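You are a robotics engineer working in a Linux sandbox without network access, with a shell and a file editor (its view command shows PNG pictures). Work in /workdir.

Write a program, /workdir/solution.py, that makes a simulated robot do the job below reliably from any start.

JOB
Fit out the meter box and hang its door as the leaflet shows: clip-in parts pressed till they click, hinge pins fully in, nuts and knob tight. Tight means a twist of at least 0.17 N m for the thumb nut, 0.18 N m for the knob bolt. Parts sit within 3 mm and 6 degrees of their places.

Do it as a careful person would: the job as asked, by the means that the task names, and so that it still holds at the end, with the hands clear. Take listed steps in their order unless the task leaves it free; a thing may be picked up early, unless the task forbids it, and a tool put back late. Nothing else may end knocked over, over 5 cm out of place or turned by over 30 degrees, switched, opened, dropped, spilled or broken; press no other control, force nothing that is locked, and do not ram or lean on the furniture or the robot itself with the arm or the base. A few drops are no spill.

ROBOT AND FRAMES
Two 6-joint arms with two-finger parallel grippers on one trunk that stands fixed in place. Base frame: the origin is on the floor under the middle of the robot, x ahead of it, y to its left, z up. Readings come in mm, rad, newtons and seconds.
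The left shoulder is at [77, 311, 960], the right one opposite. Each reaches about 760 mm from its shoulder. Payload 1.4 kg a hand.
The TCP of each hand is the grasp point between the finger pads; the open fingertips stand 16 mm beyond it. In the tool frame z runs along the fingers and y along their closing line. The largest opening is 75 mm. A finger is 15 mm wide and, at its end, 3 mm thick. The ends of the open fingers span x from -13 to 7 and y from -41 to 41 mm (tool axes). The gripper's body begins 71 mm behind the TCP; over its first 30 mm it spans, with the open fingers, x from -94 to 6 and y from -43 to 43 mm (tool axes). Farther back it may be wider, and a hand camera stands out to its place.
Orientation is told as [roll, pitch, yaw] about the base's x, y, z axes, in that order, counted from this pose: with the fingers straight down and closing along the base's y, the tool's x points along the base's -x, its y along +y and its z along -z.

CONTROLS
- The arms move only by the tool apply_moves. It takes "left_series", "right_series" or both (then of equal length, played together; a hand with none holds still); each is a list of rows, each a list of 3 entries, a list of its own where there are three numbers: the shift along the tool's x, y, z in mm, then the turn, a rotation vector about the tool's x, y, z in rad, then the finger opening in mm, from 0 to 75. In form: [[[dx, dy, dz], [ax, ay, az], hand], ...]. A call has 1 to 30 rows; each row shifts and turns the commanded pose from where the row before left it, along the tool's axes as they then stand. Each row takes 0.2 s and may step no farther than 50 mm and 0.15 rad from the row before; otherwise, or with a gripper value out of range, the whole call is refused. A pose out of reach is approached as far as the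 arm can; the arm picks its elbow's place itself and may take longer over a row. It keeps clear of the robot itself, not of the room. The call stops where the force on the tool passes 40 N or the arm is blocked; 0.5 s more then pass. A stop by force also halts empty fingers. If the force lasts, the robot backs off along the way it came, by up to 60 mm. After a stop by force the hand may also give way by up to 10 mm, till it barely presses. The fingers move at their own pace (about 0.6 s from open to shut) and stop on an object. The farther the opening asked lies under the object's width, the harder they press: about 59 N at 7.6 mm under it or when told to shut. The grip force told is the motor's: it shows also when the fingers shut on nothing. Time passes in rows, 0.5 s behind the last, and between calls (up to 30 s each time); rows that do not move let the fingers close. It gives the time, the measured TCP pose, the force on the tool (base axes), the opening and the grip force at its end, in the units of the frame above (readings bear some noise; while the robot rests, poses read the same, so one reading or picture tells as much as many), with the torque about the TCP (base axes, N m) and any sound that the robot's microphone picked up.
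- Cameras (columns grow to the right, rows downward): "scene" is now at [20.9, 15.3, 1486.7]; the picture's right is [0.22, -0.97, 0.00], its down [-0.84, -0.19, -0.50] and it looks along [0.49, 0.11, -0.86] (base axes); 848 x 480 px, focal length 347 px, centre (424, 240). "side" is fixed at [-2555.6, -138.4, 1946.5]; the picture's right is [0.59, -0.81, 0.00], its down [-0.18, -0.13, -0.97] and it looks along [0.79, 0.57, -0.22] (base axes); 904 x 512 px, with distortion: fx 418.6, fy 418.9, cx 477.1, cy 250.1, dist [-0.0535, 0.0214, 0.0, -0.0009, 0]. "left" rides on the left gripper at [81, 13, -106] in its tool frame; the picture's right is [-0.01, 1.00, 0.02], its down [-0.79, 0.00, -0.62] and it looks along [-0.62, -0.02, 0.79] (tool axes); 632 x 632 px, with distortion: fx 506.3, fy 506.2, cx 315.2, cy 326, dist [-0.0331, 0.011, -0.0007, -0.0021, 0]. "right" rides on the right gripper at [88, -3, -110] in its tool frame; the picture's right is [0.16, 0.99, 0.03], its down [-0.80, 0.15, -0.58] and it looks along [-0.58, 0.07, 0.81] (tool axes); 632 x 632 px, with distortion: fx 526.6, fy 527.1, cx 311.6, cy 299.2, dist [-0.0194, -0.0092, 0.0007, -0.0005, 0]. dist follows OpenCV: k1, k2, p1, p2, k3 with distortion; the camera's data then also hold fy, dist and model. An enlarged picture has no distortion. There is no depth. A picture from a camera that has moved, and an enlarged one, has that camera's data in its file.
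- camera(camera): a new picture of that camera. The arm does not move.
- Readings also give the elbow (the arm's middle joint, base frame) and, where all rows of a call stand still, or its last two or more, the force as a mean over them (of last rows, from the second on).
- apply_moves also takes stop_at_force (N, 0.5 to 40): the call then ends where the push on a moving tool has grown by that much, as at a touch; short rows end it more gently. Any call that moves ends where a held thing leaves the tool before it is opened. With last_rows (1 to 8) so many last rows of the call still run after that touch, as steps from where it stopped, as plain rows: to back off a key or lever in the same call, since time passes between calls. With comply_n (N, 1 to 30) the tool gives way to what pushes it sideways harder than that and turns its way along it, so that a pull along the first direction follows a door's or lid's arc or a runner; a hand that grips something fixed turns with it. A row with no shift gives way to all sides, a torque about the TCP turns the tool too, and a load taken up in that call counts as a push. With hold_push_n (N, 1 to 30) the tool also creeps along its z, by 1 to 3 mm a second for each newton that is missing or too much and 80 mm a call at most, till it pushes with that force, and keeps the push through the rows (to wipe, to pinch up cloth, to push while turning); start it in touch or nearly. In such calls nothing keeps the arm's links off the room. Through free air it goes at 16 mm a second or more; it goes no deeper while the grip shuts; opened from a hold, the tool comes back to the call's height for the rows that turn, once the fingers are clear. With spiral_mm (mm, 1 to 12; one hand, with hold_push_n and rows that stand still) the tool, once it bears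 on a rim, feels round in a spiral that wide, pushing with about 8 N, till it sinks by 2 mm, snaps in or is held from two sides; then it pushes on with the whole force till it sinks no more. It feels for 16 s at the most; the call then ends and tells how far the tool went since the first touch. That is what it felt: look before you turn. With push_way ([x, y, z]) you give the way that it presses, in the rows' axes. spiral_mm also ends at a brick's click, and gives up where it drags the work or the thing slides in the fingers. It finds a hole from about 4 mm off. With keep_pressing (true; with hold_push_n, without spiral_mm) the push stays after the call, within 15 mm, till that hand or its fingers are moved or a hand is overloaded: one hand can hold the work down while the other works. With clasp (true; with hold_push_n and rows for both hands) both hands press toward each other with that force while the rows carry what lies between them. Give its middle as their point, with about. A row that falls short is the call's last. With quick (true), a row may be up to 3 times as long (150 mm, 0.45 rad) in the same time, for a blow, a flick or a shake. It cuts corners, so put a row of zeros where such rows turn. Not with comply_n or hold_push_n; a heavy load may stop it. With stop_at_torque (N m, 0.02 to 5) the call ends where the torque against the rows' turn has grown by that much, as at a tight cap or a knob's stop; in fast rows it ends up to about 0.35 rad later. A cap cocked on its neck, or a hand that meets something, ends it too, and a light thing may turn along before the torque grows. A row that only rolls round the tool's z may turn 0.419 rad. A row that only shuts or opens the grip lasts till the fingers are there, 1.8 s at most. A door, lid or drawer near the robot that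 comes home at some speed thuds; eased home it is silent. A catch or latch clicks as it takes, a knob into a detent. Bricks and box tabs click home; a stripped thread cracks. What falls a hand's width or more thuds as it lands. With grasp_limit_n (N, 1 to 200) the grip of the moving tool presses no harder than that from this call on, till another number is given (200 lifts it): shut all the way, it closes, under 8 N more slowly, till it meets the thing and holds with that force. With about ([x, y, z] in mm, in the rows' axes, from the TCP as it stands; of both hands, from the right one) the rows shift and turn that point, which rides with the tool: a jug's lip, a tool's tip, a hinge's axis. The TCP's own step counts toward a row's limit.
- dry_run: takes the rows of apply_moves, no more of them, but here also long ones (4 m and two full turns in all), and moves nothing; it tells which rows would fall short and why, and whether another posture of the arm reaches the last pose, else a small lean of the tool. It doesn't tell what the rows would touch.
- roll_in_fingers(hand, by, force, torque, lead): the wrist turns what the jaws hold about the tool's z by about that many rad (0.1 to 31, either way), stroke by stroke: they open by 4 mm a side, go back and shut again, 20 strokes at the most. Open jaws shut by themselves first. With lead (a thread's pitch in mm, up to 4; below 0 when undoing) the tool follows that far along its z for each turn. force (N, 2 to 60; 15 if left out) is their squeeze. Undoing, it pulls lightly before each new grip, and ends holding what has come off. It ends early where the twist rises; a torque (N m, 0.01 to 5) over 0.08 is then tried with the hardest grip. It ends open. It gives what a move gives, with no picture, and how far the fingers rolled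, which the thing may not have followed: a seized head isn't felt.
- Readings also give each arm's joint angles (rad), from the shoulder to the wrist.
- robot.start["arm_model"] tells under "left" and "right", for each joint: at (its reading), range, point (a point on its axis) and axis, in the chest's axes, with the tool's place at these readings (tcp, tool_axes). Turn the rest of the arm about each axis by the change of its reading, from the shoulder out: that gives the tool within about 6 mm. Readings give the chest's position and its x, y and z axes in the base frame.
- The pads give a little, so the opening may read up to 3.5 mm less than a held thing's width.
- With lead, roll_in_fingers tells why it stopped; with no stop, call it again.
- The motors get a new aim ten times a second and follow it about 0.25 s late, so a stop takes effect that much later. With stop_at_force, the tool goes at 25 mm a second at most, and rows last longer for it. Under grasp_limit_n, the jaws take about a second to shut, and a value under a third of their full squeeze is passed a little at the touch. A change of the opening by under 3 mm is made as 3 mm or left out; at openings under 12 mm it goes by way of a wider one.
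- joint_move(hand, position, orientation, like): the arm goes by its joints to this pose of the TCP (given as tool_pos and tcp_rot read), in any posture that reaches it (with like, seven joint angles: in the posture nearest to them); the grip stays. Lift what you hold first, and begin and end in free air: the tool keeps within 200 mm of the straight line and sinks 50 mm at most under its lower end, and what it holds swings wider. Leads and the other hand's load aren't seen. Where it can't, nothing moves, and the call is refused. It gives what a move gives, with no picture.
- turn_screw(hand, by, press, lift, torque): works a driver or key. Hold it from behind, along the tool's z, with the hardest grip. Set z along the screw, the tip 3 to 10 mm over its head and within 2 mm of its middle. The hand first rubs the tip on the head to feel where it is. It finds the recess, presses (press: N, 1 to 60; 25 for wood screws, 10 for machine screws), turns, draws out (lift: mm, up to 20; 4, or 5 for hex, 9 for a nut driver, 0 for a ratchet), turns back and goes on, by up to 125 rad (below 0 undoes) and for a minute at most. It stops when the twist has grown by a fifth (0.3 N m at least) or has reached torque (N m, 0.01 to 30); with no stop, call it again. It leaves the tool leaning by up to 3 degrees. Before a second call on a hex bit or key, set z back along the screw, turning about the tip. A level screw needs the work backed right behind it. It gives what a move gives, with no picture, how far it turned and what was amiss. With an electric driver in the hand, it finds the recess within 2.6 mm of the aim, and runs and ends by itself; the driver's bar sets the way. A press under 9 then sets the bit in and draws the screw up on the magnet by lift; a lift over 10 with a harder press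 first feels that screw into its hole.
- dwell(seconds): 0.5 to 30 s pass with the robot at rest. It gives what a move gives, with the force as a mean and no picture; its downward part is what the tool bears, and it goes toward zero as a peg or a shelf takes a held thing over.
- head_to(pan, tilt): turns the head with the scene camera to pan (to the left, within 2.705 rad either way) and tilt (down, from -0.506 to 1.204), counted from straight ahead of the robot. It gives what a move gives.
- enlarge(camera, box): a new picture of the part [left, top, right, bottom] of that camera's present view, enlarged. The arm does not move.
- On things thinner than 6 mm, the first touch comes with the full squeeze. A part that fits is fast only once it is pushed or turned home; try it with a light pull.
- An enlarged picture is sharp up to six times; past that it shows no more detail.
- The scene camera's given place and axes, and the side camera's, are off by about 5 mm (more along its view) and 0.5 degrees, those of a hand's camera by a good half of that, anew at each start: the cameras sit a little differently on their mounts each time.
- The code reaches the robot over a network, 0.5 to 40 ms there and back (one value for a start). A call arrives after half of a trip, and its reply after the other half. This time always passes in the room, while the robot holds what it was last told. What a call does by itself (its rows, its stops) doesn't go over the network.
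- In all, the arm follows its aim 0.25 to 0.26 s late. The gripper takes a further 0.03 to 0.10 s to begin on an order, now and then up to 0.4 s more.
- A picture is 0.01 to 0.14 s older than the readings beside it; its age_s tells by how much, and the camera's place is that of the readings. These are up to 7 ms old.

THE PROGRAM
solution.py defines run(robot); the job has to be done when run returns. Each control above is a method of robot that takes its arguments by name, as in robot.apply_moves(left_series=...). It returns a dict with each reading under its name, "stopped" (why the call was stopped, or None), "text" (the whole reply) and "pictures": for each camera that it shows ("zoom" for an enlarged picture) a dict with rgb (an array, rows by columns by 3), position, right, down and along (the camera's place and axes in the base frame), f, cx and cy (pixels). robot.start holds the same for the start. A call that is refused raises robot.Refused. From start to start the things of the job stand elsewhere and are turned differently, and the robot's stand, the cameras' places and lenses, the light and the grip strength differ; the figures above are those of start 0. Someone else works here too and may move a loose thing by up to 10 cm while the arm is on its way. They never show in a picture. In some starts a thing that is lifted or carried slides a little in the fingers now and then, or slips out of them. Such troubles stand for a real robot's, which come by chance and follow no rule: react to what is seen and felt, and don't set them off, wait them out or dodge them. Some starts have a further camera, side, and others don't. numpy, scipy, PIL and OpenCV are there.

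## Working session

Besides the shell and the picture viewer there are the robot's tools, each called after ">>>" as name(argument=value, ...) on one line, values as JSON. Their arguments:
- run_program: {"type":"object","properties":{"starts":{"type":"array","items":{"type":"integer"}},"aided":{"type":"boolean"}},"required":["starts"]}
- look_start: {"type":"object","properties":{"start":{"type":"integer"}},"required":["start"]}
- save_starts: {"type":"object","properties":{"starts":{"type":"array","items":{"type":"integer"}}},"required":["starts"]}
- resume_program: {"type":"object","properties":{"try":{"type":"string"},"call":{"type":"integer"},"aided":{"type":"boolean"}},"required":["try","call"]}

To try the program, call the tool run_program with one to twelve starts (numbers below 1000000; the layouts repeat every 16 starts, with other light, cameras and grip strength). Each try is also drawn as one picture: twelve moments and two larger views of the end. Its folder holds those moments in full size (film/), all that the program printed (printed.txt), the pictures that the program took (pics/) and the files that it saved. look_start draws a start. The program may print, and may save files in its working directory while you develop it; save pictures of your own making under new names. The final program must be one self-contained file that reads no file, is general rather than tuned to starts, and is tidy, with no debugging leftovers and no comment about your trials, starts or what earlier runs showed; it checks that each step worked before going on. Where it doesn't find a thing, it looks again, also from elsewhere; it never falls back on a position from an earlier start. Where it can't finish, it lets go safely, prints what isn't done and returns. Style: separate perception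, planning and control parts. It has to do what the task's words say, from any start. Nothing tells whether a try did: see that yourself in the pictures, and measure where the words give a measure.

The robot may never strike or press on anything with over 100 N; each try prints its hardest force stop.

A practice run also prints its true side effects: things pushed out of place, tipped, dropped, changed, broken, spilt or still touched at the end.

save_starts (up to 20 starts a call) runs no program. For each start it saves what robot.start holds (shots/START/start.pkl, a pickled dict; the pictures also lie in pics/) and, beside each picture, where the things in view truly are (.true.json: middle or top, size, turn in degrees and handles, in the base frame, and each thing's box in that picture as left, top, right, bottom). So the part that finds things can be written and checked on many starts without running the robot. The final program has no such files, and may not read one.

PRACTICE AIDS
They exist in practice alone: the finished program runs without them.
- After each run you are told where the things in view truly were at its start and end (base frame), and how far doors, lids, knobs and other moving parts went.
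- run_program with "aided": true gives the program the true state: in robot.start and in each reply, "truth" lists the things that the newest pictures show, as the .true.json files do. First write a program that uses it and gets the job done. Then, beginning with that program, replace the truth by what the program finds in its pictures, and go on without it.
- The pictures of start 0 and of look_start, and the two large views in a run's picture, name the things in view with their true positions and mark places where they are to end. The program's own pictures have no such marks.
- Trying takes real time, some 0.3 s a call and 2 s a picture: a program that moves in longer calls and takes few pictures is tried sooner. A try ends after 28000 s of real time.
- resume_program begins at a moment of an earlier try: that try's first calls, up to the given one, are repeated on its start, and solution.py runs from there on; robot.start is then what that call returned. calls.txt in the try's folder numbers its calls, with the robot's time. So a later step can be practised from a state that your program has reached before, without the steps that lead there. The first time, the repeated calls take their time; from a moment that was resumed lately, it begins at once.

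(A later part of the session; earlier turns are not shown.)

View /tmp/m0.png

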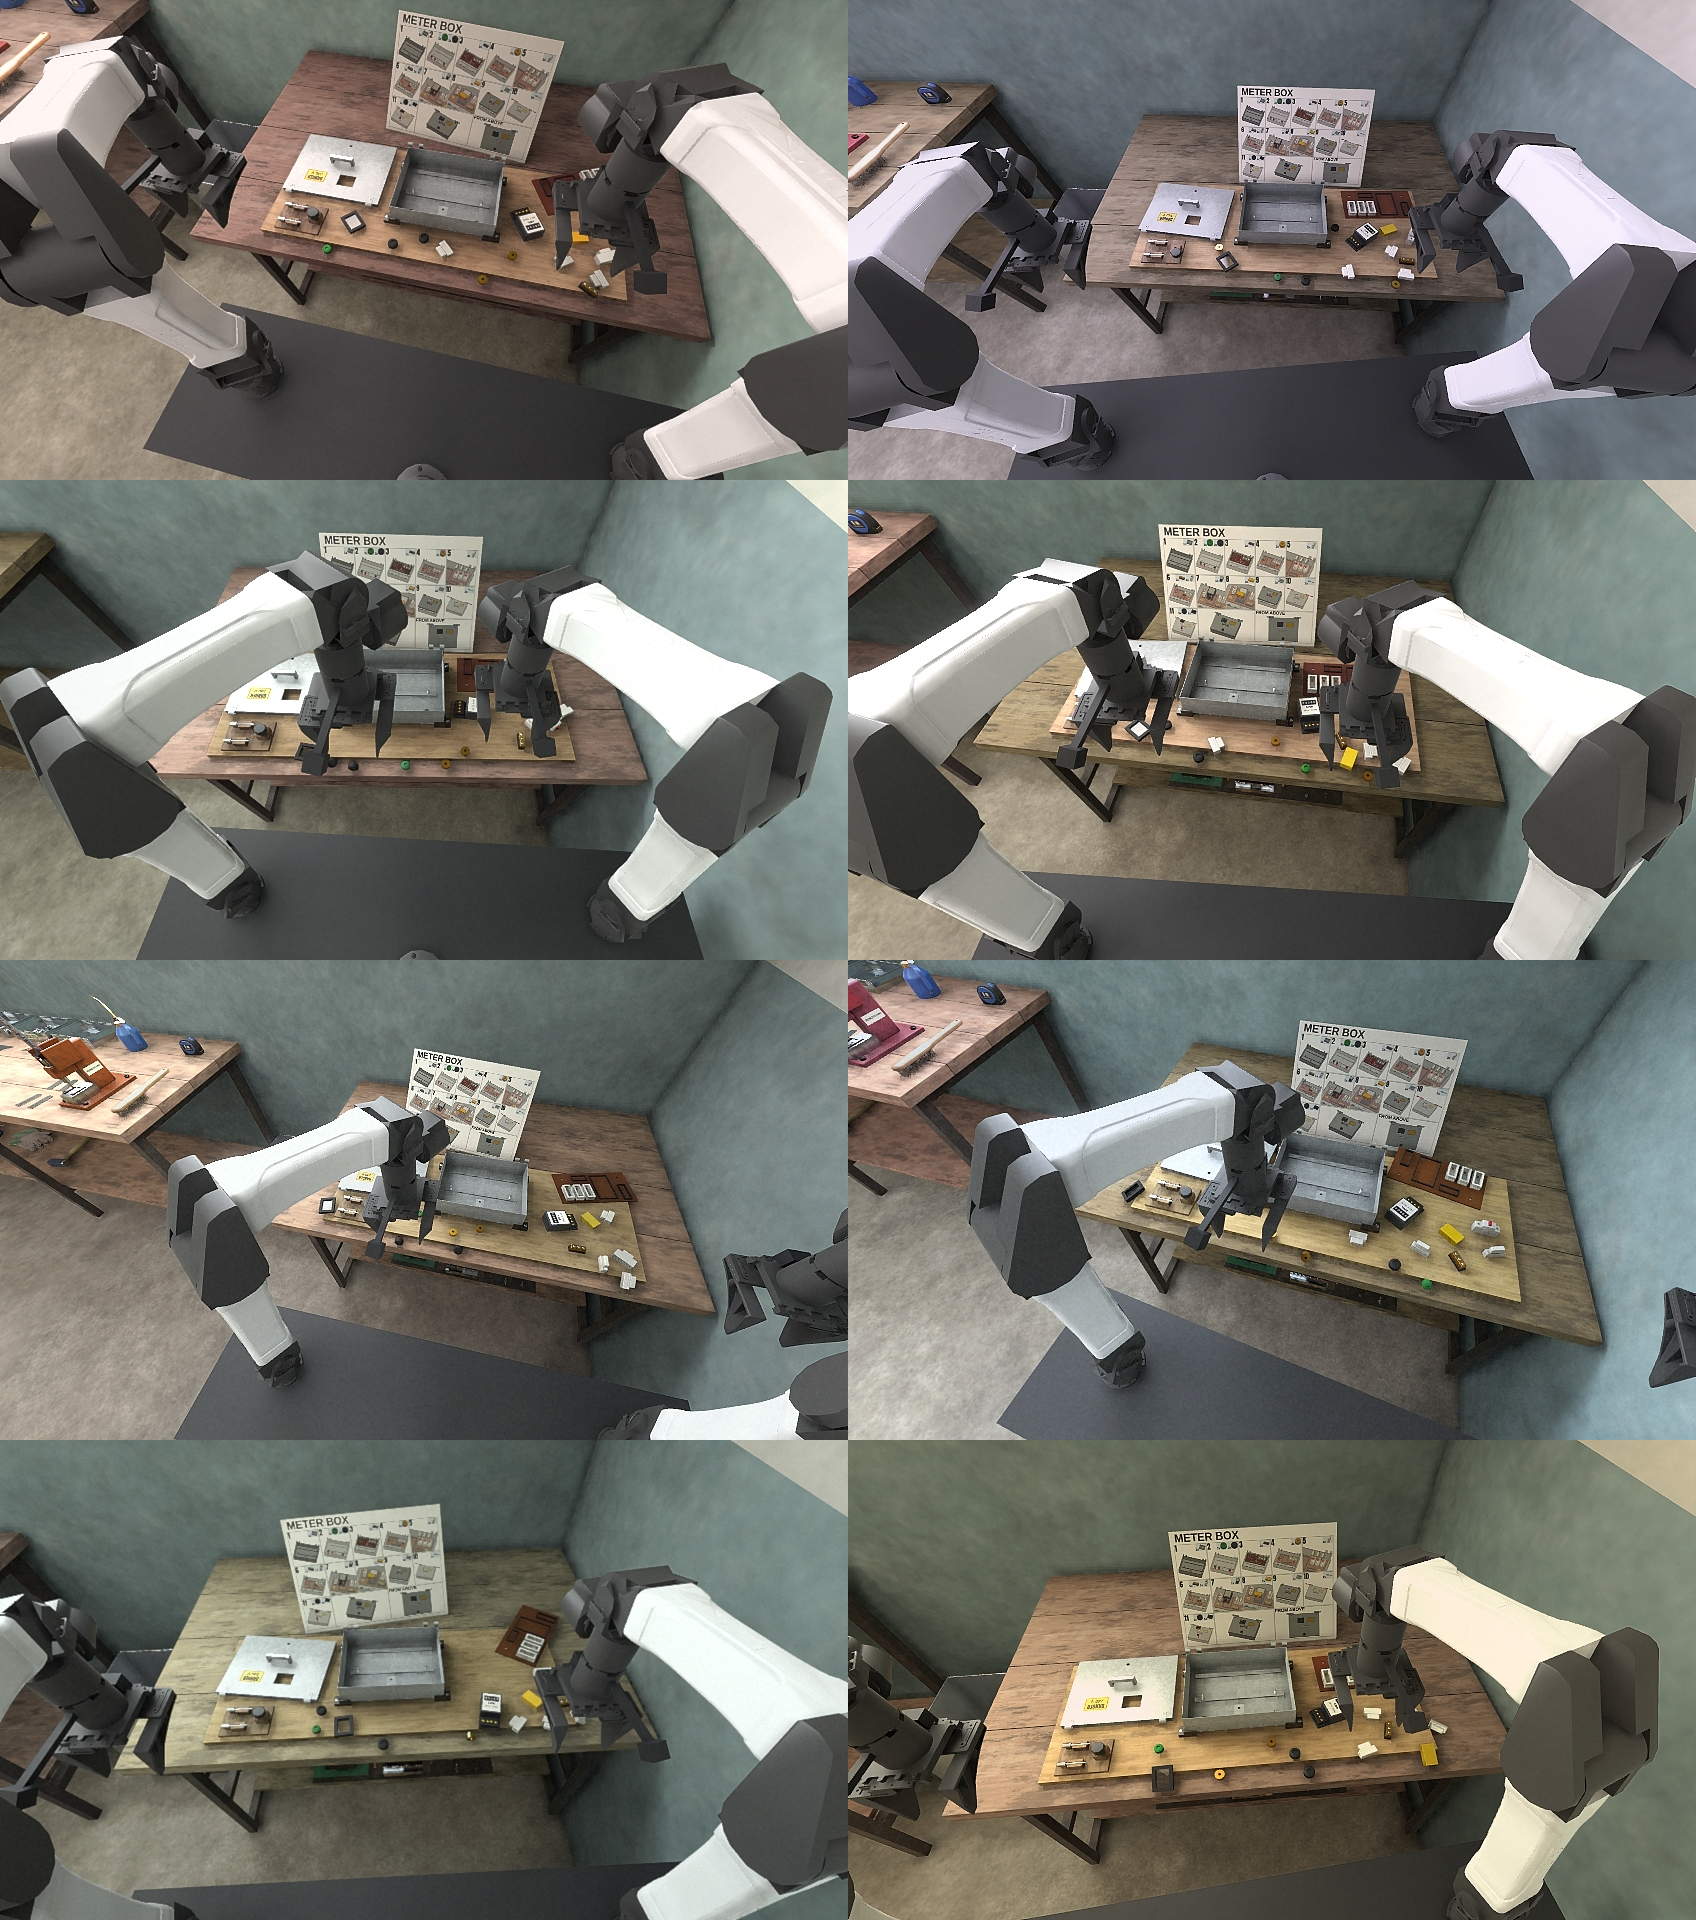

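View /tmp/m1.png

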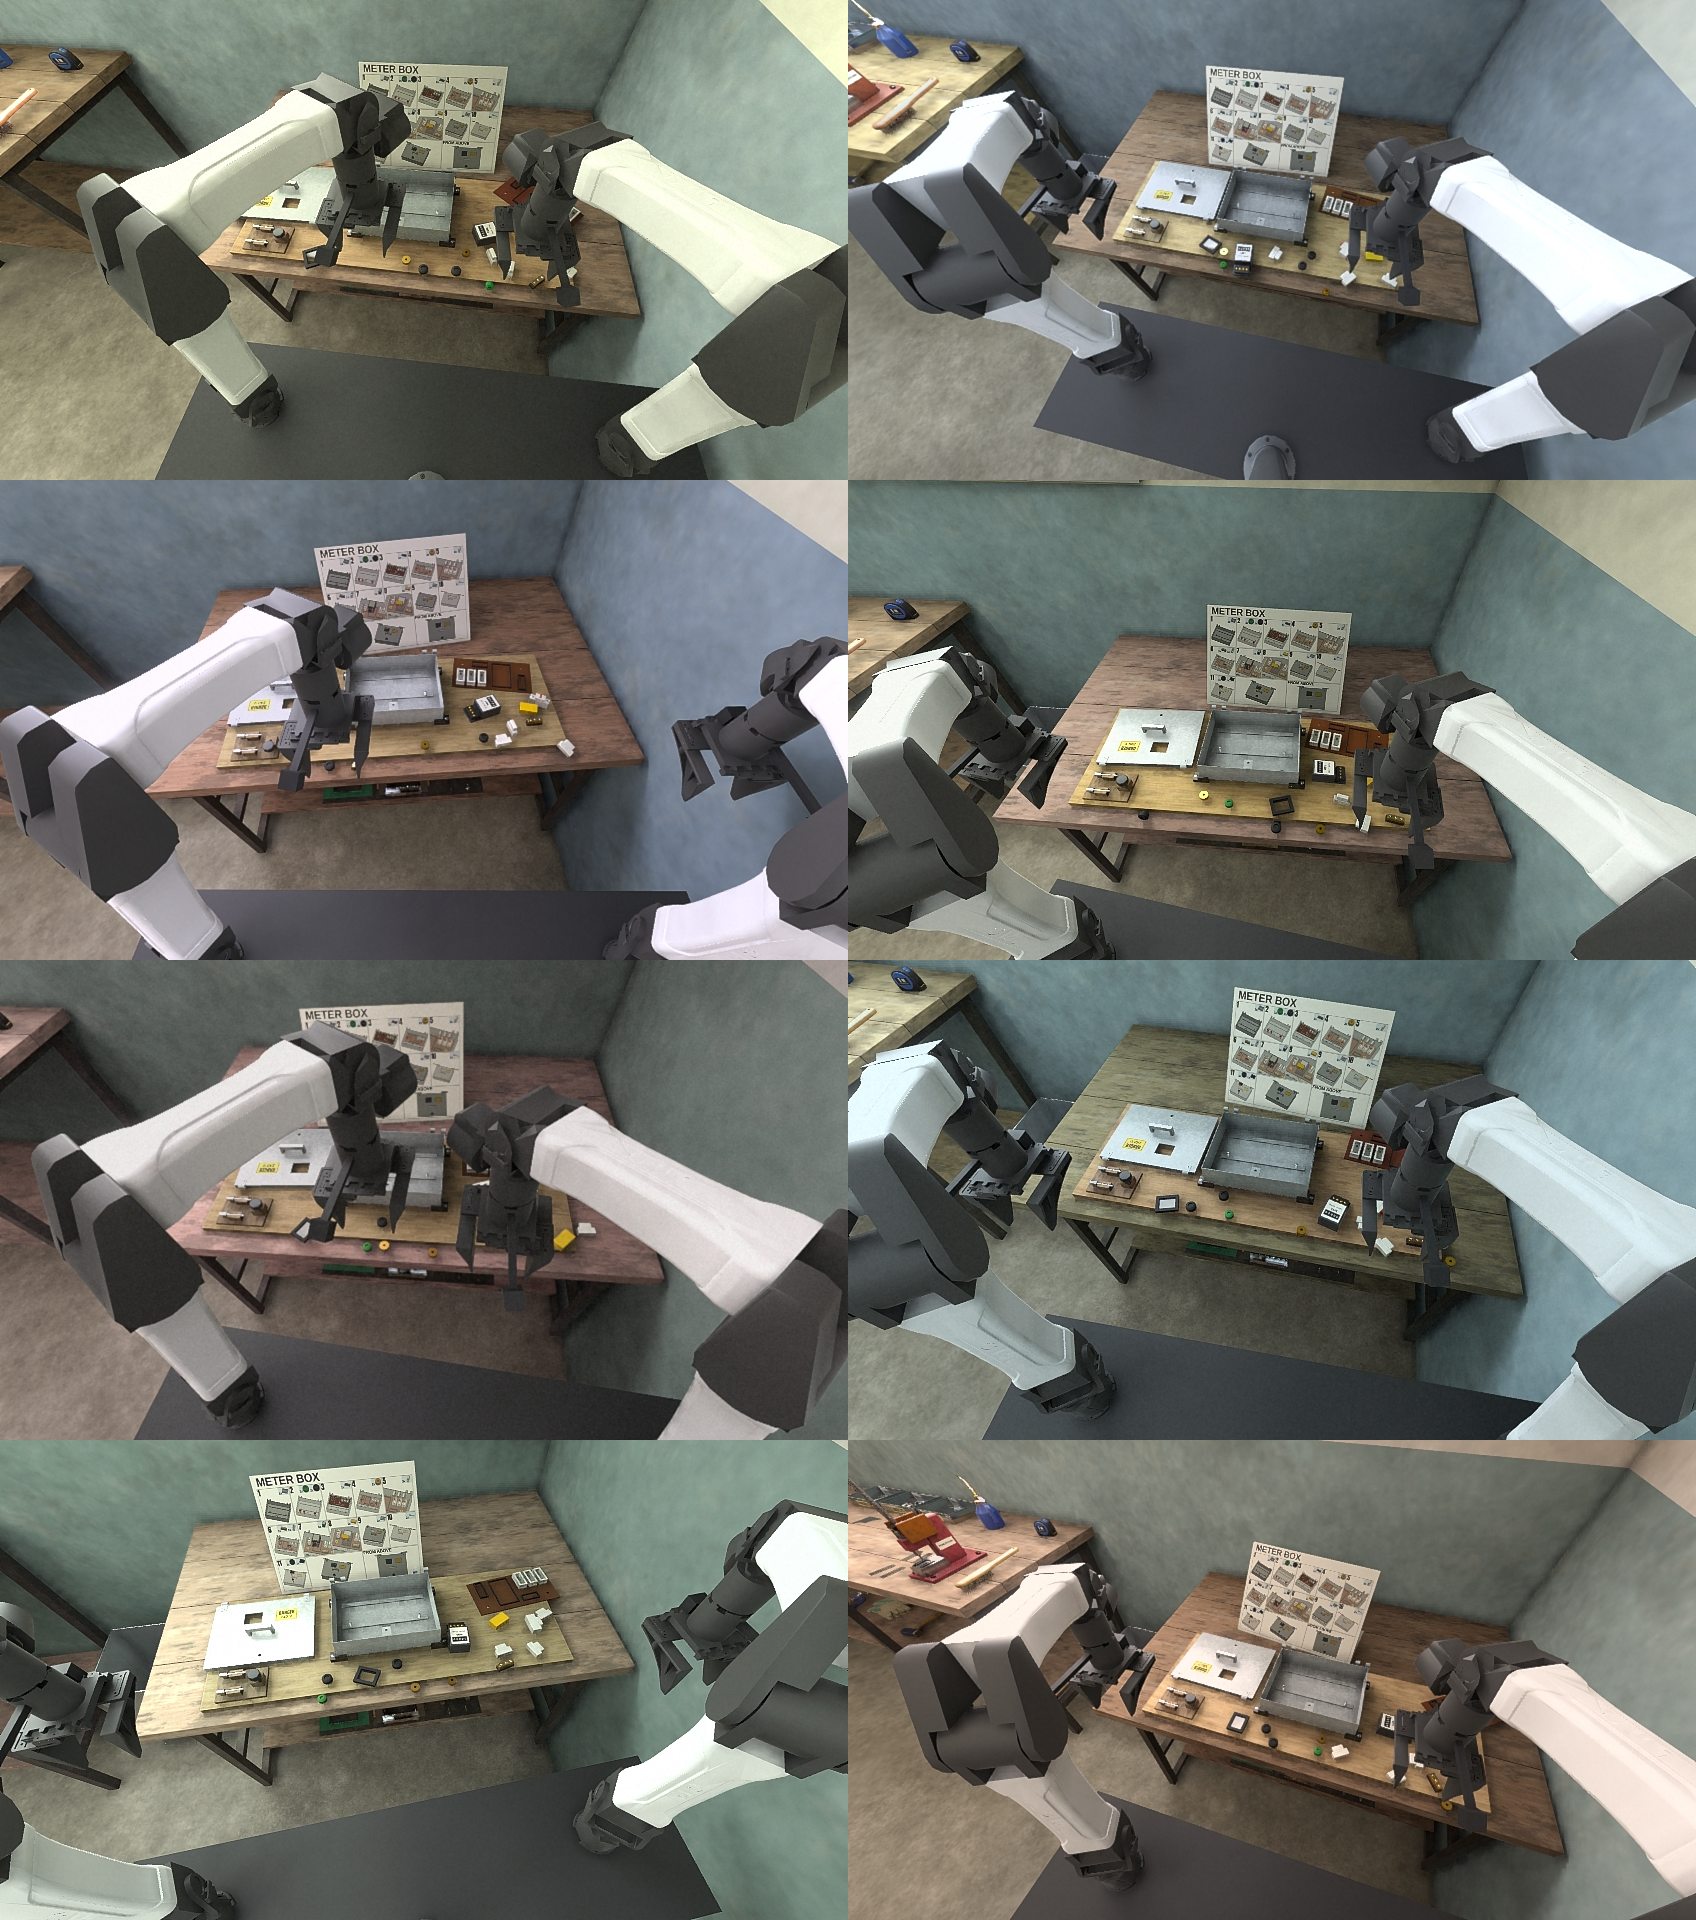

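```bash
cd /workdir && cat > solution.py <<'EOF'
import time, os
def run(robot):
    print(os.getcwd(), os.cpu_count())
    t=time.time()
    def show(r,full=False):
        nonlocal t
        print('dt %.2f'%(time.time()-t), type(r['pictures']), list(r['pictures'].keys()), r.get('clock'), r.get('left_tool_pos'), r.get('left_tcp_rot'), r.get('left_wrist_force'), r.get('left_joint angles'))
        if full: print(r['text']); print(list(r.keys()))
        t=time.time()
    r=robot.apply_moves(left_series=[[[-20,0,0],[0,0,0],75]]*3); show(r,True)
    r=robot.apply_moves(left_series=[[[0,0,0],[0,0,0],75]]*1); show(r)
    for i in range(6):
        r=robot.apply_moves(left_series=[[[-1,0,0],[0,0,0],75]]*1); show(r)
    for i in range(8):
        r=robot.apply_moves(left_series=[[[1,0,0],[0,0,0],75]]*1); show(r)
    for i in range(8):
        r=robot.apply_moves(left_series=[[[0,1,0],[0,0,0],75]]*1); show(r)
    for i in range(12):
        r=robot.apply_moves(left_series=[[[0,-1,0],[0,0,0],75]]*1); show(r)
    r=robot.apply_moves(left_series=[[[0,-3,0],[0,0,0],75]]*30); show(r)
    r=robot.camera(camera='left'); show(r,True)
    a=r['pictures']['left']['rgb']; show(r)
    r=robot.enlarge(camera='left',box=[200,200,400,400]); show(r,True)
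    a=r['pictures']['zoom']['rgb']; show(r)
    r=robot.dry_run(left_series=[[[-100,0,0],[0,0,0],75]]*4); show(r,True)
    r=robot.head_to(pan=0.0,tilt=0.9); show(r,True)
    r=robot.dwell(seconds=1); show(r,True)
    r=robot.joint_move(hand='left',position=[300,450,1000],orientation=[0,0,1.0]); show(r,True)
EOF
```

```text
(no output)
```

>>> run_program(starts=[0])

```text
start 0: the program ran to its end; ended at 36 s after 43 calls; force stops 0; side effects: none; picture: runs/003_start0/film.png
truly, at the start (base frame, mm): fuse board middle [674.0, -261.0, 766.0], turned -65.0 degrees; case door middle [596.0, 370.0, 777.0], turned 91.0 degrees; hinge pin middle [406.0, 432.0, 778.0], turned 88.0 degrees; hinge pin middle [451.0, 433.0, 778.0], turned 88.0 degrees; cable grommet middle [404.0, 174.0, 765.0], turned 21.0 degrees; cable grommet middle [435.0, 106.0, 765.0], turned -2.0 degrees; earth grommet middle [362.0, 326.0, 751.0], turned 11.0 degrees; thumb nut middle [435.0, -105.0, 765.0], turned -48.0 degrees; thumb nut middle [365.0, -47.0, 750.0], turned -156.0 degrees; fuse carrier middle [415.0, 53.0, 764.0], turned 134.0 degrees; fuse carrier middle [418.0, -298.0, 764.0], turned 118.0 degrees; fuse carrier middle [450.0, -220.0, 764.0], turned 36.0 degrees; neutral link middle [390.0, -278.0, 766.0], turned 59.0 degrees; main switch middle [485.0, -316.0, 766.0], turned -151.0 degrees; electric meter middle [533.0, -130.0, 773.0], turned 119.0 degrees; terminal cover middle [519.0, -252.0, 765.0], turned -75.0 degrees
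truly, at the end (base frame, mm): fuse board middle [674.0, -261.0, 766.0], turned -65.0 degrees; case door middle [596.0, 370.0, 777.0], turned 91.0 degrees; hinge pin middle [406.0, 432.0, 778.0], turned 88.0 degrees; hinge pin middle [451.0, 433.0, 778.0], turned 88.0 degrees; cable grommet middle [404.0, 174.0, 765.0], turned 21.0 degrees; cable grommet middle [435.0, 106.0, 765.0], turned -2.0 degrees; earth grommet middle [362.0, 326.0, 751.0], turned 11.0 degrees; thumb nut middle [435.0, -105.0, 765.0], turned -48.0 degrees; thumb nut middle [365.0, -47.0, 750.0], turned -156.0 degrees; fuse carrier middle [415.0, 53.0, 764.0], turned 134.0 degrees; fuse carrier middle [418.0, -298.0, 764.0], turned 118.0 degrees; fuse carrier middle [450.0, -220.0, 764.0], turned 36.0 degrees; neutral link middle [390.0, -278.0, 766.0], turned 59.0 degrees; main switch middle [485.0, -316.0, 766.0], turned -151.0 degrees; electric meter middle [533.0, -130.0, 773.0], turned 119.0 degrees; terminal cover middle [519.0, -252.0, 765.0], turned -75.0 degrees
0.2]
left_tcp_rot: [0.009, 0.005, 0.002]
left_wrist_force: [3.1, 0.4, 1.1]
left_mean force: [2.1, 0.84, 0.69]
left_wrist_torque: [0.0, 0.0, 0.01]
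left_gripper_width: 75.0
left_grip_force: 0.0
left_joint angles: [-0.201, 0.169, 0.0, 1.602, 1.374, 1.58, -0.201]
left_elbow: [123.2, 312.9, 1220.1]
right_tool_pos: [292.7, -161.9, 1029.0]
right_tcp_rot: [0.016, -0.008, -0.003]
right_wrist_force: [-0.1, -0.7, 0.1]
right_mean force: [0.0, 0.02, 0.01]
right_wrist_torque: [0.01, 0.0, -0.02]
right_gripper_width: 75.0
right_grip_force: 0.0
right_joint angles: [0.457, 0.145, 0.0, 1.475, 1.508, 1.56, 0.461]
right_elbow: [111.9, -274.0, 1221.0]
chest position: [0.1, 0.1, 960.0]
chest axes: [[1.0, 0.0, 0.0], [0.0, 1.0, 0.0], [0.0, 0.0, 1.0]]
head pan, tilt: [0.002, 0.902]
['stopped', 'text', 'clock', 'left_tool_pos', 'left_tcp_rot', 'left_wrist_force', 'left_mean force', 'left_wrist_torque', 'left_gripper_width', 'left_grip_force', 'left_joint angles', 'left_elbow', 'right_tool_pos', 'right_tcp_rot', 'right_wrist_force', 'right_mean force', 'right_wrist_torque', 'right_gripper_width', 'right_grip_force', 'right_joint angles', 'right_elbow', 'chest position', 'chest axes', 'head pan, tilt', 'pictures']
dt 0.43 <class 'dict'> [] 36.5 [299.0, 449.2, 999.5] [0.007, -0.007, 0.995] [-2.7, -1.6, -1.0] [-0.611, 0.19, 0.0, 1.538, 1.408, 1.58, 0.384]
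clock: 36.5
left_tool_pos: [299.0, 449.2, 999.5]
left_tcp_rot: [0.007, -0.007, 0.995]
left_wrist_force: [-2.7, -1.6, -1.0]
left_wrist_torque: [-0.01, -0.03, 0.0]
left_gripper_width: 75.0
left_grip_force: 0.0
left_joint angles: [-0.611, 0.19, 0.0, 1.538, 1.408, 1.58, 0.384]
left_elbow: [116.9, 340.3, 1219.0]
right_tool_pos: [292.5, -161.7, 1029.0]
right_tcp_rot: [0.016, -0.008, -0.003]
right_wrist_force: [-1.1, -0.6, -0.5]
right_wrist_torque: [-0.02, 0.02, 0.01]
right_gripper_width: 75.0
right_grip_force: 0.1
right_joint angles: [0.457, 0.145, 0.0, 1.475, 1.508, 1.56, 0.461]
right_elbow: [111.9, -274.0, 1221.0]
chest position: [0.1, 0.1, 960.0]
chest axes: [[1.0, 0.0001, 0.0], [-0.0001, 1.0, 0.0], [0.0, 0.0, 1.0]]
head pan, tilt: [0.002, 0.902]
['stopped', 'text', 'clock', 'left_tool_pos', 'left_tcp_rot', 'left_wrist_force', 'left_wrist_torque', 'left_gripper_width', 'left_grip_force', 'left_joint angles', 'left_elbow', 'right_tool_pos', 'right_tcp_rot', 'right_wrist_force', 'right_wrist_torque', 'right_gripper_width', 'right_grip_force', 'right_joint angles', 'right_elbow', 'chest position', 'chest axes', 'head pan, tilt', 'pictures']
```

```bash
cd /workdir && cat runs/002*/printed.txt; ls runs/002*/pics
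```

```text
cat: 'runs/002*/printed.txt': No such file or directory
ls: cannot access 'runs/002*/pics': No such file or directory
```

```bash
cd /workdir && grep -v -E '^(right_|chest|head pan|left_|clock|\[.stopped)' runs/003*/printed.txt; ls runs/003*/pics; ls runs
```

```text
/workdir/runs/003_start0 2
dt 0.49 <class 'dict'> [] 1.2 [323.9, 458.5, 990.7] [0.017, -0.007, 0.002] [-2.5, -0.6, -1.4] [-0.469, 0.272, 0.0, 1.471, 1.384, 1.583, -0.468]
left joints allow a turn about the tool's z of: [1.571, -2.618]
dt 0.29 <class 'dict'> [] 1.9 [324.1, 458.6, 990.6] [0.017, -0.009, 0.0] [-1.5, -1.7, -1.6] [-0.469, 0.272, 0.0, 1.471, 1.382, 1.583, -0.468]
dt 0.30 <class 'dict'> [] 2.6 [325.3, 458.8, 991.7] [0.017, -0.007, 0.002] [-1.7, -0.9, -1.0] [-0.469, 0.279, 0.0, 1.459, 1.389, 1.583, -0.468]
dt 0.28 <class 'dict'> [] 3.3 [325.8, 457.8, 991.0] [0.016, -0.006, 0.0] [-2.0, -1.1, -0.7] [-0.464, 0.281, 0.0, 1.457, 1.391, 1.583, -0.464]
dt 0.28 <class 'dict'> [] 4.0 [326.5, 458.3, 992.5] [0.016, -0.006, 0.0] [-2.7, -1.0, -1.5] [-0.466, 0.284, 0.0, 1.449, 1.396, 1.583, -0.466]
dt 0.28 <class 'dict'> [] 4.8 [327.1, 458.1, 991.5] [0.016, -0.004, 0.0] [-1.9, -2.0, -0.8] [-0.464, 0.288, 0.0, 1.449, 1.395, 1.583, -0.464]
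dt 0.29 <class 'dict'> [] 5.5 [328.2, 458.2, 992.1] [0.016, -0.004, 0.0] [-2.4, -0.2, -1.6] [-0.463, 0.291, 0.0, 1.442, 1.398, 1.583, -0.463]
dt 0.43 <class 'dict'> [] 6.2 [328.9, 458.7, 992.3] [0.016, -0.006, 0.0] [-2.4, -0.4, -0.9] [-0.463, 0.293, 0.0, 1.438, 1.398, 1.583, -0.463]
dt 0.28 <class 'dict'> [] 6.9 [328.9, 458.7, 992.3] [0.016, -0.006, 0.0] [-2.6, -0.5, -0.8] [-0.463, 0.293, 0.0, 1.438, 1.398, 1.583, -0.463]
dt 0.27 <class 'dict'> [] 7.6 [328.9, 458.8, 992.4] [0.016, -0.006, 0.0] [-0.7, 0.4, -1.5] [-0.464, 0.293, 0.0, 1.438, 1.398, 1.583, -0.463]
dt 0.29 <class 'dict'> [] 8.3 [328.9, 458.8, 992.4] [0.017, -0.006, 0.0] [-0.3, -0.3, 0.7] [-0.464, 0.293, 0.0, 1.438, 1.398, 1.583, -0.463]
dt 0.29 <class 'dict'> [] 9.1 [328.3, 459.2, 992.3] [0.018, -0.007, 0.002] [1.9, 2.1, 2.6] [-0.466, 0.291, 0.0, 1.44, 1.396, 1.583, -0.464]
dt 0.28 <class 'dict'> [] 9.8 [328.4, 458.8, 992.1] [0.016, -0.005, 0.002] [2.0, 1.2, 0.4] [-0.464, 0.293, 0.0, 1.44, 1.398, 1.583, -0.463]
dt 0.29 <class 'dict'> [] 10.5 [327.9, 459.1, 992.1] [0.016, -0.003, 0.004] [1.8, 1.0, 1.7] [-0.466, 0.293, 0.0, 1.442, 1.398, 1.583, -0.464]
dt 0.43 <class 'dict'> [] 11.2 [327.9, 459.1, 992.1] [0.016, -0.003, 0.004] [1.5, 1.5, 0.8] [-0.466, 0.293, 0.0, 1.442, 1.398, 1.583, -0.464]
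dt 0.27 <class 'dict'> [] 11.9 [325.5, 458.7, 990.1] [0.012, 0.003, 0.003] [2.3, 1.8, 0.3] [-0.468, 0.291, 0.0, 1.452, 1.396, 1.583, -0.464]
dt 0.26 <class 'dict'> [] 12.6 [325.4, 458.6, 990.0] [0.012, 0.005, 0.003] [2.3, 0.9, 1.6] [-0.468, 0.291, 0.0, 1.452, 1.398, 1.583, -0.464]
dt 0.27 <class 'dict'> [] 13.4 [325.2, 458.7, 990.0] [0.01, 0.005, 0.005] [1.5, -0.1, 0.3] [-0.469, 0.291, 0.0, 1.452, 1.398, 1.583, -0.464]
dt 0.27 <class 'dict'> [] 14.1 [325.0, 459.1, 990.0] [0.01, 0.005, 0.005] [0.1, -0.3, -0.9] [-0.469, 0.291, 0.0, 1.452, 1.398, 1.583, -0.464]
dt 0.28 <class 'dict'> [] 14.8 [324.2, 460.5, 989.7] [0.012, 0.005, 0.007] [0.4, 0.4, 0.3] [-0.475, 0.291, 0.0, 1.452, 1.398, 1.583, -0.468]
dt 0.28 <class 'dict'> [] 15.5 [323.9, 460.8, 989.8] [0.01, 0.005, 0.007] [1.8, -0.8, 0.3] [-0.475, 0.291, 0.0, 1.452, 1.398, 1.583, -0.468]
dt 0.44 <class 'dict'> [] 16.2 [323.0, 462.5, 989.7] [0.011, 0.007, 0.007] [-2.1, -1.7, -2.1] [-0.482, 0.291, 0.0, 1.452, 1.398, 1.583, -0.473]
dt 0.28 <class 'dict'> [] 16.9 [322.8, 463.3, 989.5] [0.012, 0.005, 0.008] [-0.9, -0.8, -1.7] [-0.483, 0.291, 0.0, 1.452, 1.398, 1.583, -0.476]
dt 0.28 <class 'dict'> [] 17.7 [322.6, 463.1, 989.7] [0.011, 0.007, 0.009] [-0.5, -0.1, 0.0] [-0.483, 0.291, 0.0, 1.45, 1.398, 1.583, -0.476]
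dt 0.27 <class 'dict'> [] 18.4 [322.6, 463.1, 989.7] [0.011, 0.007, 0.009] [-0.8, -1.4, -0.9] [-0.483, 0.291, 0.0, 1.45, 1.398, 1.583, -0.476]
dt 0.28 <class 'dict'> [] 19.1 [322.8, 462.8, 989.6] [0.011, 0.007, 0.007] [-0.7, -0.4, -1.1] [-0.483, 0.291, 0.0, 1.452, 1.398, 1.583, -0.475]
dt 0.27 <class 'dict'> [] 19.8 [323.0, 462.4, 989.9] [0.011, 0.005, 0.007] [-0.7, 0.2, -2.3] [-0.482, 0.291, 0.0, 1.452, 1.398, 1.583, -0.475]
dt 0.28 <class 'dict'> [] 20.5 [323.1, 462.3, 990.0] [0.01, 0.005, 0.005] [-0.6, 0.5, -1.0] [-0.482, 0.291, 0.0, 1.452, 1.398, 1.583, -0.475]
dt 0.45 <class 'dict'> [] 21.2 [323.6, 461.8, 990.0] [0.01, 0.005, 0.004] [-0.2, 1.1, -0.6] [-0.478, 0.291, 0.0, 1.452, 1.398, 1.583, -0.475]
dt 0.28 <class 'dict'> [] 22.0 [323.4, 461.9, 990.1] [0.01, 0.005, 0.004] [0.8, 0.9, 0.3] [-0.478, 0.291, 0.0, 1.452, 1.398, 1.583, -0.475]
dt 0.27 <class 'dict'> [] 22.7 [323.7, 461.5, 990.1] [0.01, 0.005, 0.004] [1.4, 1.2, 0.6] [-0.478, 0.291, 0.0, 1.452, 1.398, 1.583, -0.475]
dt 0.28 <class 'dict'> [] 23.4 [324.7, 460.2, 989.7] [0.012, 0.005, 0.001] [1.1, 0.3, 0.7] [-0.473, 0.291, 0.0, 1.452, 1.398, 1.583, -0.471]
dt 0.30 <class 'dict'> [] 24.1 [324.8, 459.3, 990.5] [0.012, 0.003, 0.001] [2.5, 0.9, 1.7] [-0.469, 0.29, 0.0, 1.452, 1.398, 1.583, -0.468]
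dt 0.27 <class 'dict'> [] 24.8 [324.4, 457.5, 990.3] [0.012, 0.005, 0.0] [2.0, 0.8, 0.6] [-0.466, 0.284, 0.0, 1.459, 1.398, 1.583, -0.466]
dt 0.27 <class 'dict'> [] 25.6 [324.3, 457.5, 990.3] [0.01, 0.005, 0.0] [2.1, 1.0, 0.9] [-0.466, 0.284, 0.0, 1.459, 1.398, 1.583, -0.466]
dt 0.45 <class 'dict'> [] 26.3 [324.9, 455.9, 990.2] [0.01, 0.005, 0.0] [1.8, 1.4, 0.1] [-0.463, 0.284, 0.0, 1.459, 1.398, 1.583, -0.463]
dt 2.32 <class 'dict'> [] 32.8 [324.9, 364.3, 990.2] [0.009, 0.005, 0.002] [3.1, 0.1, 0.5] [-0.201, 0.169, 0.0, 1.602, 1.374, 1.58, -0.199]
dt 0.79 <class 'dict'> ['left'] None None None None None
taken
dt 0.00 <class 'dict'> ['left'] None None None None None
dt 0.49 <class 'dict'> ['zoom'] None None None None None
3.15 times; it has an f, cx and cy of its own
dt 0.00 <class 'dict'> ['zoom'] None None None None None
dt 0.08 <class 'dict'> [] None None None None None
left hand would fall short: row 2, 3, 4 (row 2: joint 4 at its end (1 is at the shoulder); short by 97.0 mm and 0.0 rad; no clear posture reaches the last pose from here)
dt 0.40 <class 'dict'> [] 34.0 [324.9, 364.3, 990.2] [0.009, 0.005, 0.002] [2.8, 1.1, 1.2] [-0.201, 0.169, 0.0, 1.602, 1.374, 1.58, -0.201]
dt 0.52 <class 'dict'> [] 35.5 [324.9, 364.3, 990.2] [0.009, 0.005, 0.002] [3.1, 0.4, 1.1] [-0.201, 0.169, 0.0, 1.602, 1.374, 1.58, -0.201]
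dt 0.43 <class 'dict'> [] 36.5 [299.0, 449.2, 999.5] [0.007, -0.007, 0.995] [-2.7, -1.6, -1.0] [-0.611, 0.19, 0.0, 1.538, 1.408, 1.58, 0.384]
000_left.json
000_left.png
000_right.json
000_right.png
000_scene.json
000_scene.png
000_side.json
000_side.png
044_left.json
044_left.png
045_zoom.json
045_zoom.png
001_start0
003_start0
```

```bash
cd /workdir && df -h . /tmp | cat; cat > /tmp/a.py <<'EOF'
import pickle,numpy as np
np.set_printoptions(precision=3,suppress=True,linewidth=200)
from scipy.spatial.transform import Rotation as Ro
for s in range(16):
    st=pickle.load(open(f'shots/{s}/start.pkl','rb'))
    for h in ('left','right'):
        m=st['arm_model'][h]; P=np.array(m['point']); A=np.array(m['axis']); T=np.array(m['tool_axes']); tcp=np.array(m['tcp'])
        n=np.cross(A[4],A[5]); n/=np.linalg.norm(n)
        d45=(P[5]-P[4])@n
        W=P[4]+d45*n
        R=Ro.from_euler('xyz',st[h+'_tcp_rot']).as_matrix()@np.diag([-1,1,-1.])
        c=st['pictures'][h]
        print(s,h[0],np.round([np.linalg.norm(P[3]-P[1]),np.linalg.norm(P[4]-P[3]),abs(d45)],2),T@(tcp-W),st[h+'_tool_pos'],(R.T@(c['position']-st[h+'_tool_pos'])).round(0),(R.T@c['along']).round(2),(R.T@c['right']).round(2),c['f'],c['rgb'].shape[:2])
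    c=st['pictures']['scene'];print('    ',c['position'],c['f'],c['rgb'].shape,st['head pan, tilt'],st['chest position'],c.get('dist'))
EOF
python3 /tmp/a.py
```

```text
Filesystem      Size  Used Avail Use% Mounted on
/dev/vda        252G  1.5G   80G   2% /
/dev/vda        252G  1.5G   80G   2% /
0 l [264.05 252.19  74.03] [ 43.939   0.003 166.292] [265.5, 457.5, 992.5] [  81.   12. -107.] [-0.62 -0.02  0.79] [-0.01  1.    0.02] 506.3 (632, 632)
0 r [264.03 252.29  74.  ] [ 44.032   0.001 166.358] [292.5, -161.8, 1029.0] [  88.   -3. -110.] [-0.58  0.06  0.81] [0.16 0.99 0.04] 526.6 (632, 632)
     [  20.9   15.3 1486.7] 346.8 (480, 848, 3) [0.225, 1.044] [0.1, 0.1, 960.0] None
1 l [263.98 252.2   74.04] [ 44.022   0.074 166.213] [310.5, 368.8, 985.0] [  84.    5. -106.] [-0.64 -0.01  0.77] [-0.05  1.   -0.04] 533.3 (632, 632)
1 r [264.02 252.24  73.94] [ 43.987  -0.038 166.37 ] [290.6, -352.1, 985.8] [  82.   -8. -110.] [-0.54  0.04  0.84] [ 0.02  1.   -0.04] 443.6 (632, 632)
     [  27.5   -6.5 1492.2] 302.2 (480, 848, 3) [-0.089, 0.965] [0.0, -0.1, 960.1] None
2 l [263.96 252.27  74.01] [ 43.908   0.058 166.343] [249.1, 113.6, 1032.9] [  84.   13. -110.] [-0.56 -0.02  0.83] [0.01 1.   0.03] 490.6 (632, 632)
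2 r [263.97 252.24  74.1 ] [ 44.011   0.025 166.226] [309.7, -129.3, 992.2] [  82.   -5. -107.] [-0.66  0.03  0.75] [ 0.05  1.   -0.  ] 538.4 (632, 632)
     [  24.4    4.  1488.6] 339.1 (480, 848, 3) [0.058, 1.018] [-0.1, -0.1, 960.1] None
3 l [264.01 252.23  74.06] [ 44.035  -0.052 166.216] [319.0, 234.6, 1002.9] [  80.    5. -107.] [-0.55 -0.06  0.83] [-0.18  0.98 -0.05] 516.4 (632, 632)
3 r [264.03 252.22  74.03] [ 43.936   0.042 166.296] [317.7, -103.2, 983.2] [  85.   -2. -108.] [-0.63  0.05  0.77] [0.12 0.99 0.03] 468.2 (632, 632)
     [  28.8    4.  1493.6] 374.3 (480, 848, 3) [0.052, 0.948] [0.1, -0.0, 960.2] None
4 l [263.99 252.28  73.95] [ 44.061   0.004 166.37 ] [305.4, 130.8, 999.4] [  87.    6. -110.] [-0.58 -0.09  0.81] [-0.08  1.    0.05] 489.3 (632, 632)
4 r [264.01 252.27  74.08] [ 44.084  -0.087 166.245] [252.5, -478.6, 997.0] [  84.   -8. -108.] [-0.57  0.03  0.82] [ 0.02  1.   -0.03] 568.5 (632, 632)
     [  28.5   16.1 1495.3] 297.4 (480, 848, 3) [0.213, 0.925] [0.1, -0.2, 960.1] None
5 l [264.   252.24  73.95] [ 43.963  -0.051 166.307] [281.6, 178.4, 995.2] [  86.   13. -111.] [-0.57 -0.1   0.82] [-0.16  0.99  0.01] 454.1 (632, 632)
5 r [263.98 252.23  74.09] [ 43.995  -0.096 166.264] [275.2, -443.3, 993.4] [  82.   -3. -107.] [-0.61  0.1   0.79] [0.18 0.98 0.01] 527.7 (632, 632)
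     [  25.7   27.7 1493.6] 368.0 (480, 848, 3) [0.368, 0.93] [0.2, -0.1, 959.9] None
6 l [264.02 252.21  73.97] [ 44.034   0.004 166.287] [295.9, 412.9, 997.0] [  81.    9. -111.] [-0.68 -0.01  0.74] [-0.04  1.   -0.02] 527.6 (632, 632)
6 r [264.02 252.27  73.96] [ 44.004  -0.064 166.324] [304.0, -253.1, 998.5] [  85.   -9. -108.] [-0.59  0.11  0.8 ] [ 0.1   0.99 -0.07] 460.4 (632, 632)
     [  31.8   -3.9 1497.4] 372.7 (480, 848, 3) [-0.051, 0.897] [-0.1, 0.1, 960.1] None
7 l [264.03 252.31  74.05] [ 44.099   0.02  166.284] [290.6, 418.2, 983.2] [  83.    7. -108.] [-0.57  0.01  0.82] [-0.13  0.99 -0.1 ] 544.5 (632, 632)
7 r [263.98 252.22  74.01] [ 43.951   0.011 166.292] [330.0, -216.2, 986.0] [  77.   -9. -106.] [-0.65  0.03  0.76] [ 0.04  1.   -0.  ] 466.4 (632, 632)
     [  31.5  -12.2 1498.3] 384.0 (480, 848, 3) [-0.155, 0.887] [0.1, 0.0, 960.0] None
8 l [264.02 252.21  74.03] [ 43.948  -0.004 166.311] [299.8, 145.7, 1022.4] [  86.    5. -111.] [-0.54 -0.1   0.84] [-0.13  0.99  0.04] 458.3 (632, 632)
8 r [263.96 252.3   73.92] [ 44.03   -0.053 166.324] [300.4, -143.4, 985.2] [  79.   -4. -108.] [-0.59  0.05  0.81] [ 0.08  1.   -0.  ] 506.8 (632, 632)
     [  25.7    7.4 1490.3] 323.5 (480, 848, 3) [0.105, 0.993] [0.1, 0.1, 960.1] None
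9 l [263.98 252.22  74.05] [ 44.002   0.07  166.29 ] [264.7, 460.9, 982.9] [  82.    3. -110.] [-0.57 -0.04  0.82] [-0.04  1.    0.03] 459.1 (632, 632)
9 r [263.97 252.26  74.  ] [ 44.012   0.042 166.283] [300.8, -135.0, 984.2] [  85.   -5. -109.] [-0.61  0.11  0.79] [ 0.14  0.99 -0.03] 533.6 (632, 632)
     [  22.3   14.6 1487.9] 291.3 (480, 848, 3) [0.211, 1.026] [-0.1, -0.0, 959.8] None
10 l [264.01 252.28  74.05] [ 44.056   0.068 166.277] [302.8, 137.1, 1008.8] [  81.    5. -108.] [-0.67 -0.05  0.74] [-0.12  0.99 -0.04] 476.9 (632, 632)
10 r [263.96 252.26  73.98] [ 44.018   0.018 166.331] [278.6, -447.0, 983.5] [  85.   -3. -111.] [-0.55 -0.01  0.83] [0.1  0.99 0.08] 466.0 (632, 632)
     [  29.7   -0.4 1494.6] 360.7 (480, 848, 3) [-0.005, 0.934] [0.1, 0.1, 959.9] None
11 l [264.03 252.23  74.02] [ 43.965  -0.026 166.321] [244.3, 484.3, 995.2] [  83.   13. -108.] [-0.64  0.01  0.77] [0.01 1.   0.  ] 493.5 (632, 632)
11 r [264.   252.26  74.01] [ 44.039  -0.035 166.328] [309.0, -124.8, 997.2] [  84.   -3. -108.] [-0.6 -0.   0.8] [0.02 1.   0.02] 479.5 (632, 632)
     [  34.9   16.3 1504.2] 336.7 (480, 848, 3) [0.199, 0.813] [0.0, -0.0, 959.9] None
12 l [264.   252.21  74.03] [ 43.947   0.026 166.271] [300.4, 142.6, 1028.3] [  84.    2. -109.] [-0.55 -0.06  0.83] [-0.13  0.99 -0.01] 551.6 (632, 632)
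12 r [264.03 252.29  74.  ] [ 44.032   0.013 166.305] [268.6, -56.2, 994.7] [  83.   -6. -107.] [-0.65  0.09  0.76] [0.17 0.99 0.03] 550.1 (632, 632)
     [  27.5   11.2 1492.9] 370.2 (480, 848, 3) [0.152, 0.956] [0.2, -0.1, 959.9] None
13 l [264.02 252.23  73.99] [ 43.993   0.005 166.314] [263.8, 463.5, 990.8] [  85.    9. -107.] [-0.65 -0.01  0.76] [-0.1   0.99 -0.08] 475.0 (632, 632)
13 r [263.97 252.26  74.03] [ 43.965   0.048 166.256] [311.3, -125.5, 991.5] [  80.   -2. -109.] [-0.58  0.13  0.8 ] [ 0.12  0.99 -0.07] 521.1 (632, 632)
     [  26.9   12.5 1492.5] 372.1 (480, 848, 3) [0.171, 0.962] [-0.1, -0.1, 960.0] None
14 l [263.98 252.26  73.98] [ 44.023   0.015 166.319] [288.5, 420.3, 984.5] [  86.    4. -110.] [-0.55 -0.02  0.83] [-0.13  0.99 -0.06] 508.8 (632, 632)
14 r [263.99 252.29  74.  ] [ 43.969   0.061 166.328] [228.4, -499.0, 985.5] [  86.   -3. -108.] [-0.6   0.12  0.79] [ 0.18  0.98 -0.01] 484.1 (632, 632)
     [  23.3  -14.  1488.9] 352.3 (480, 848, 3) [-0.199, 1.012] [-0.0, 0.0, 960.1] None
15 l [264.05 252.26  73.98] [ 44.053  -0.016 166.319] [285.5, 432.4, 993.2] [  88.    6. -110.] [-0.55 -0.06  0.83] [-0.16  0.99 -0.04] 488.8 (632, 632)
15 r [264.01 252.17  74.04] [ 43.991  -0.023 166.331] [295.3, -153.2, 996.5] [  81.  -13. -111.] [-0.63  0.1   0.77] [ 0.15  0.99 -0.01] 508.5 (632, 632)
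     [  30.    23.2 1499.7] 311.8 (480, 848, 3) [0.297, 0.869] [0.3, -0.1, 960.0] None
```

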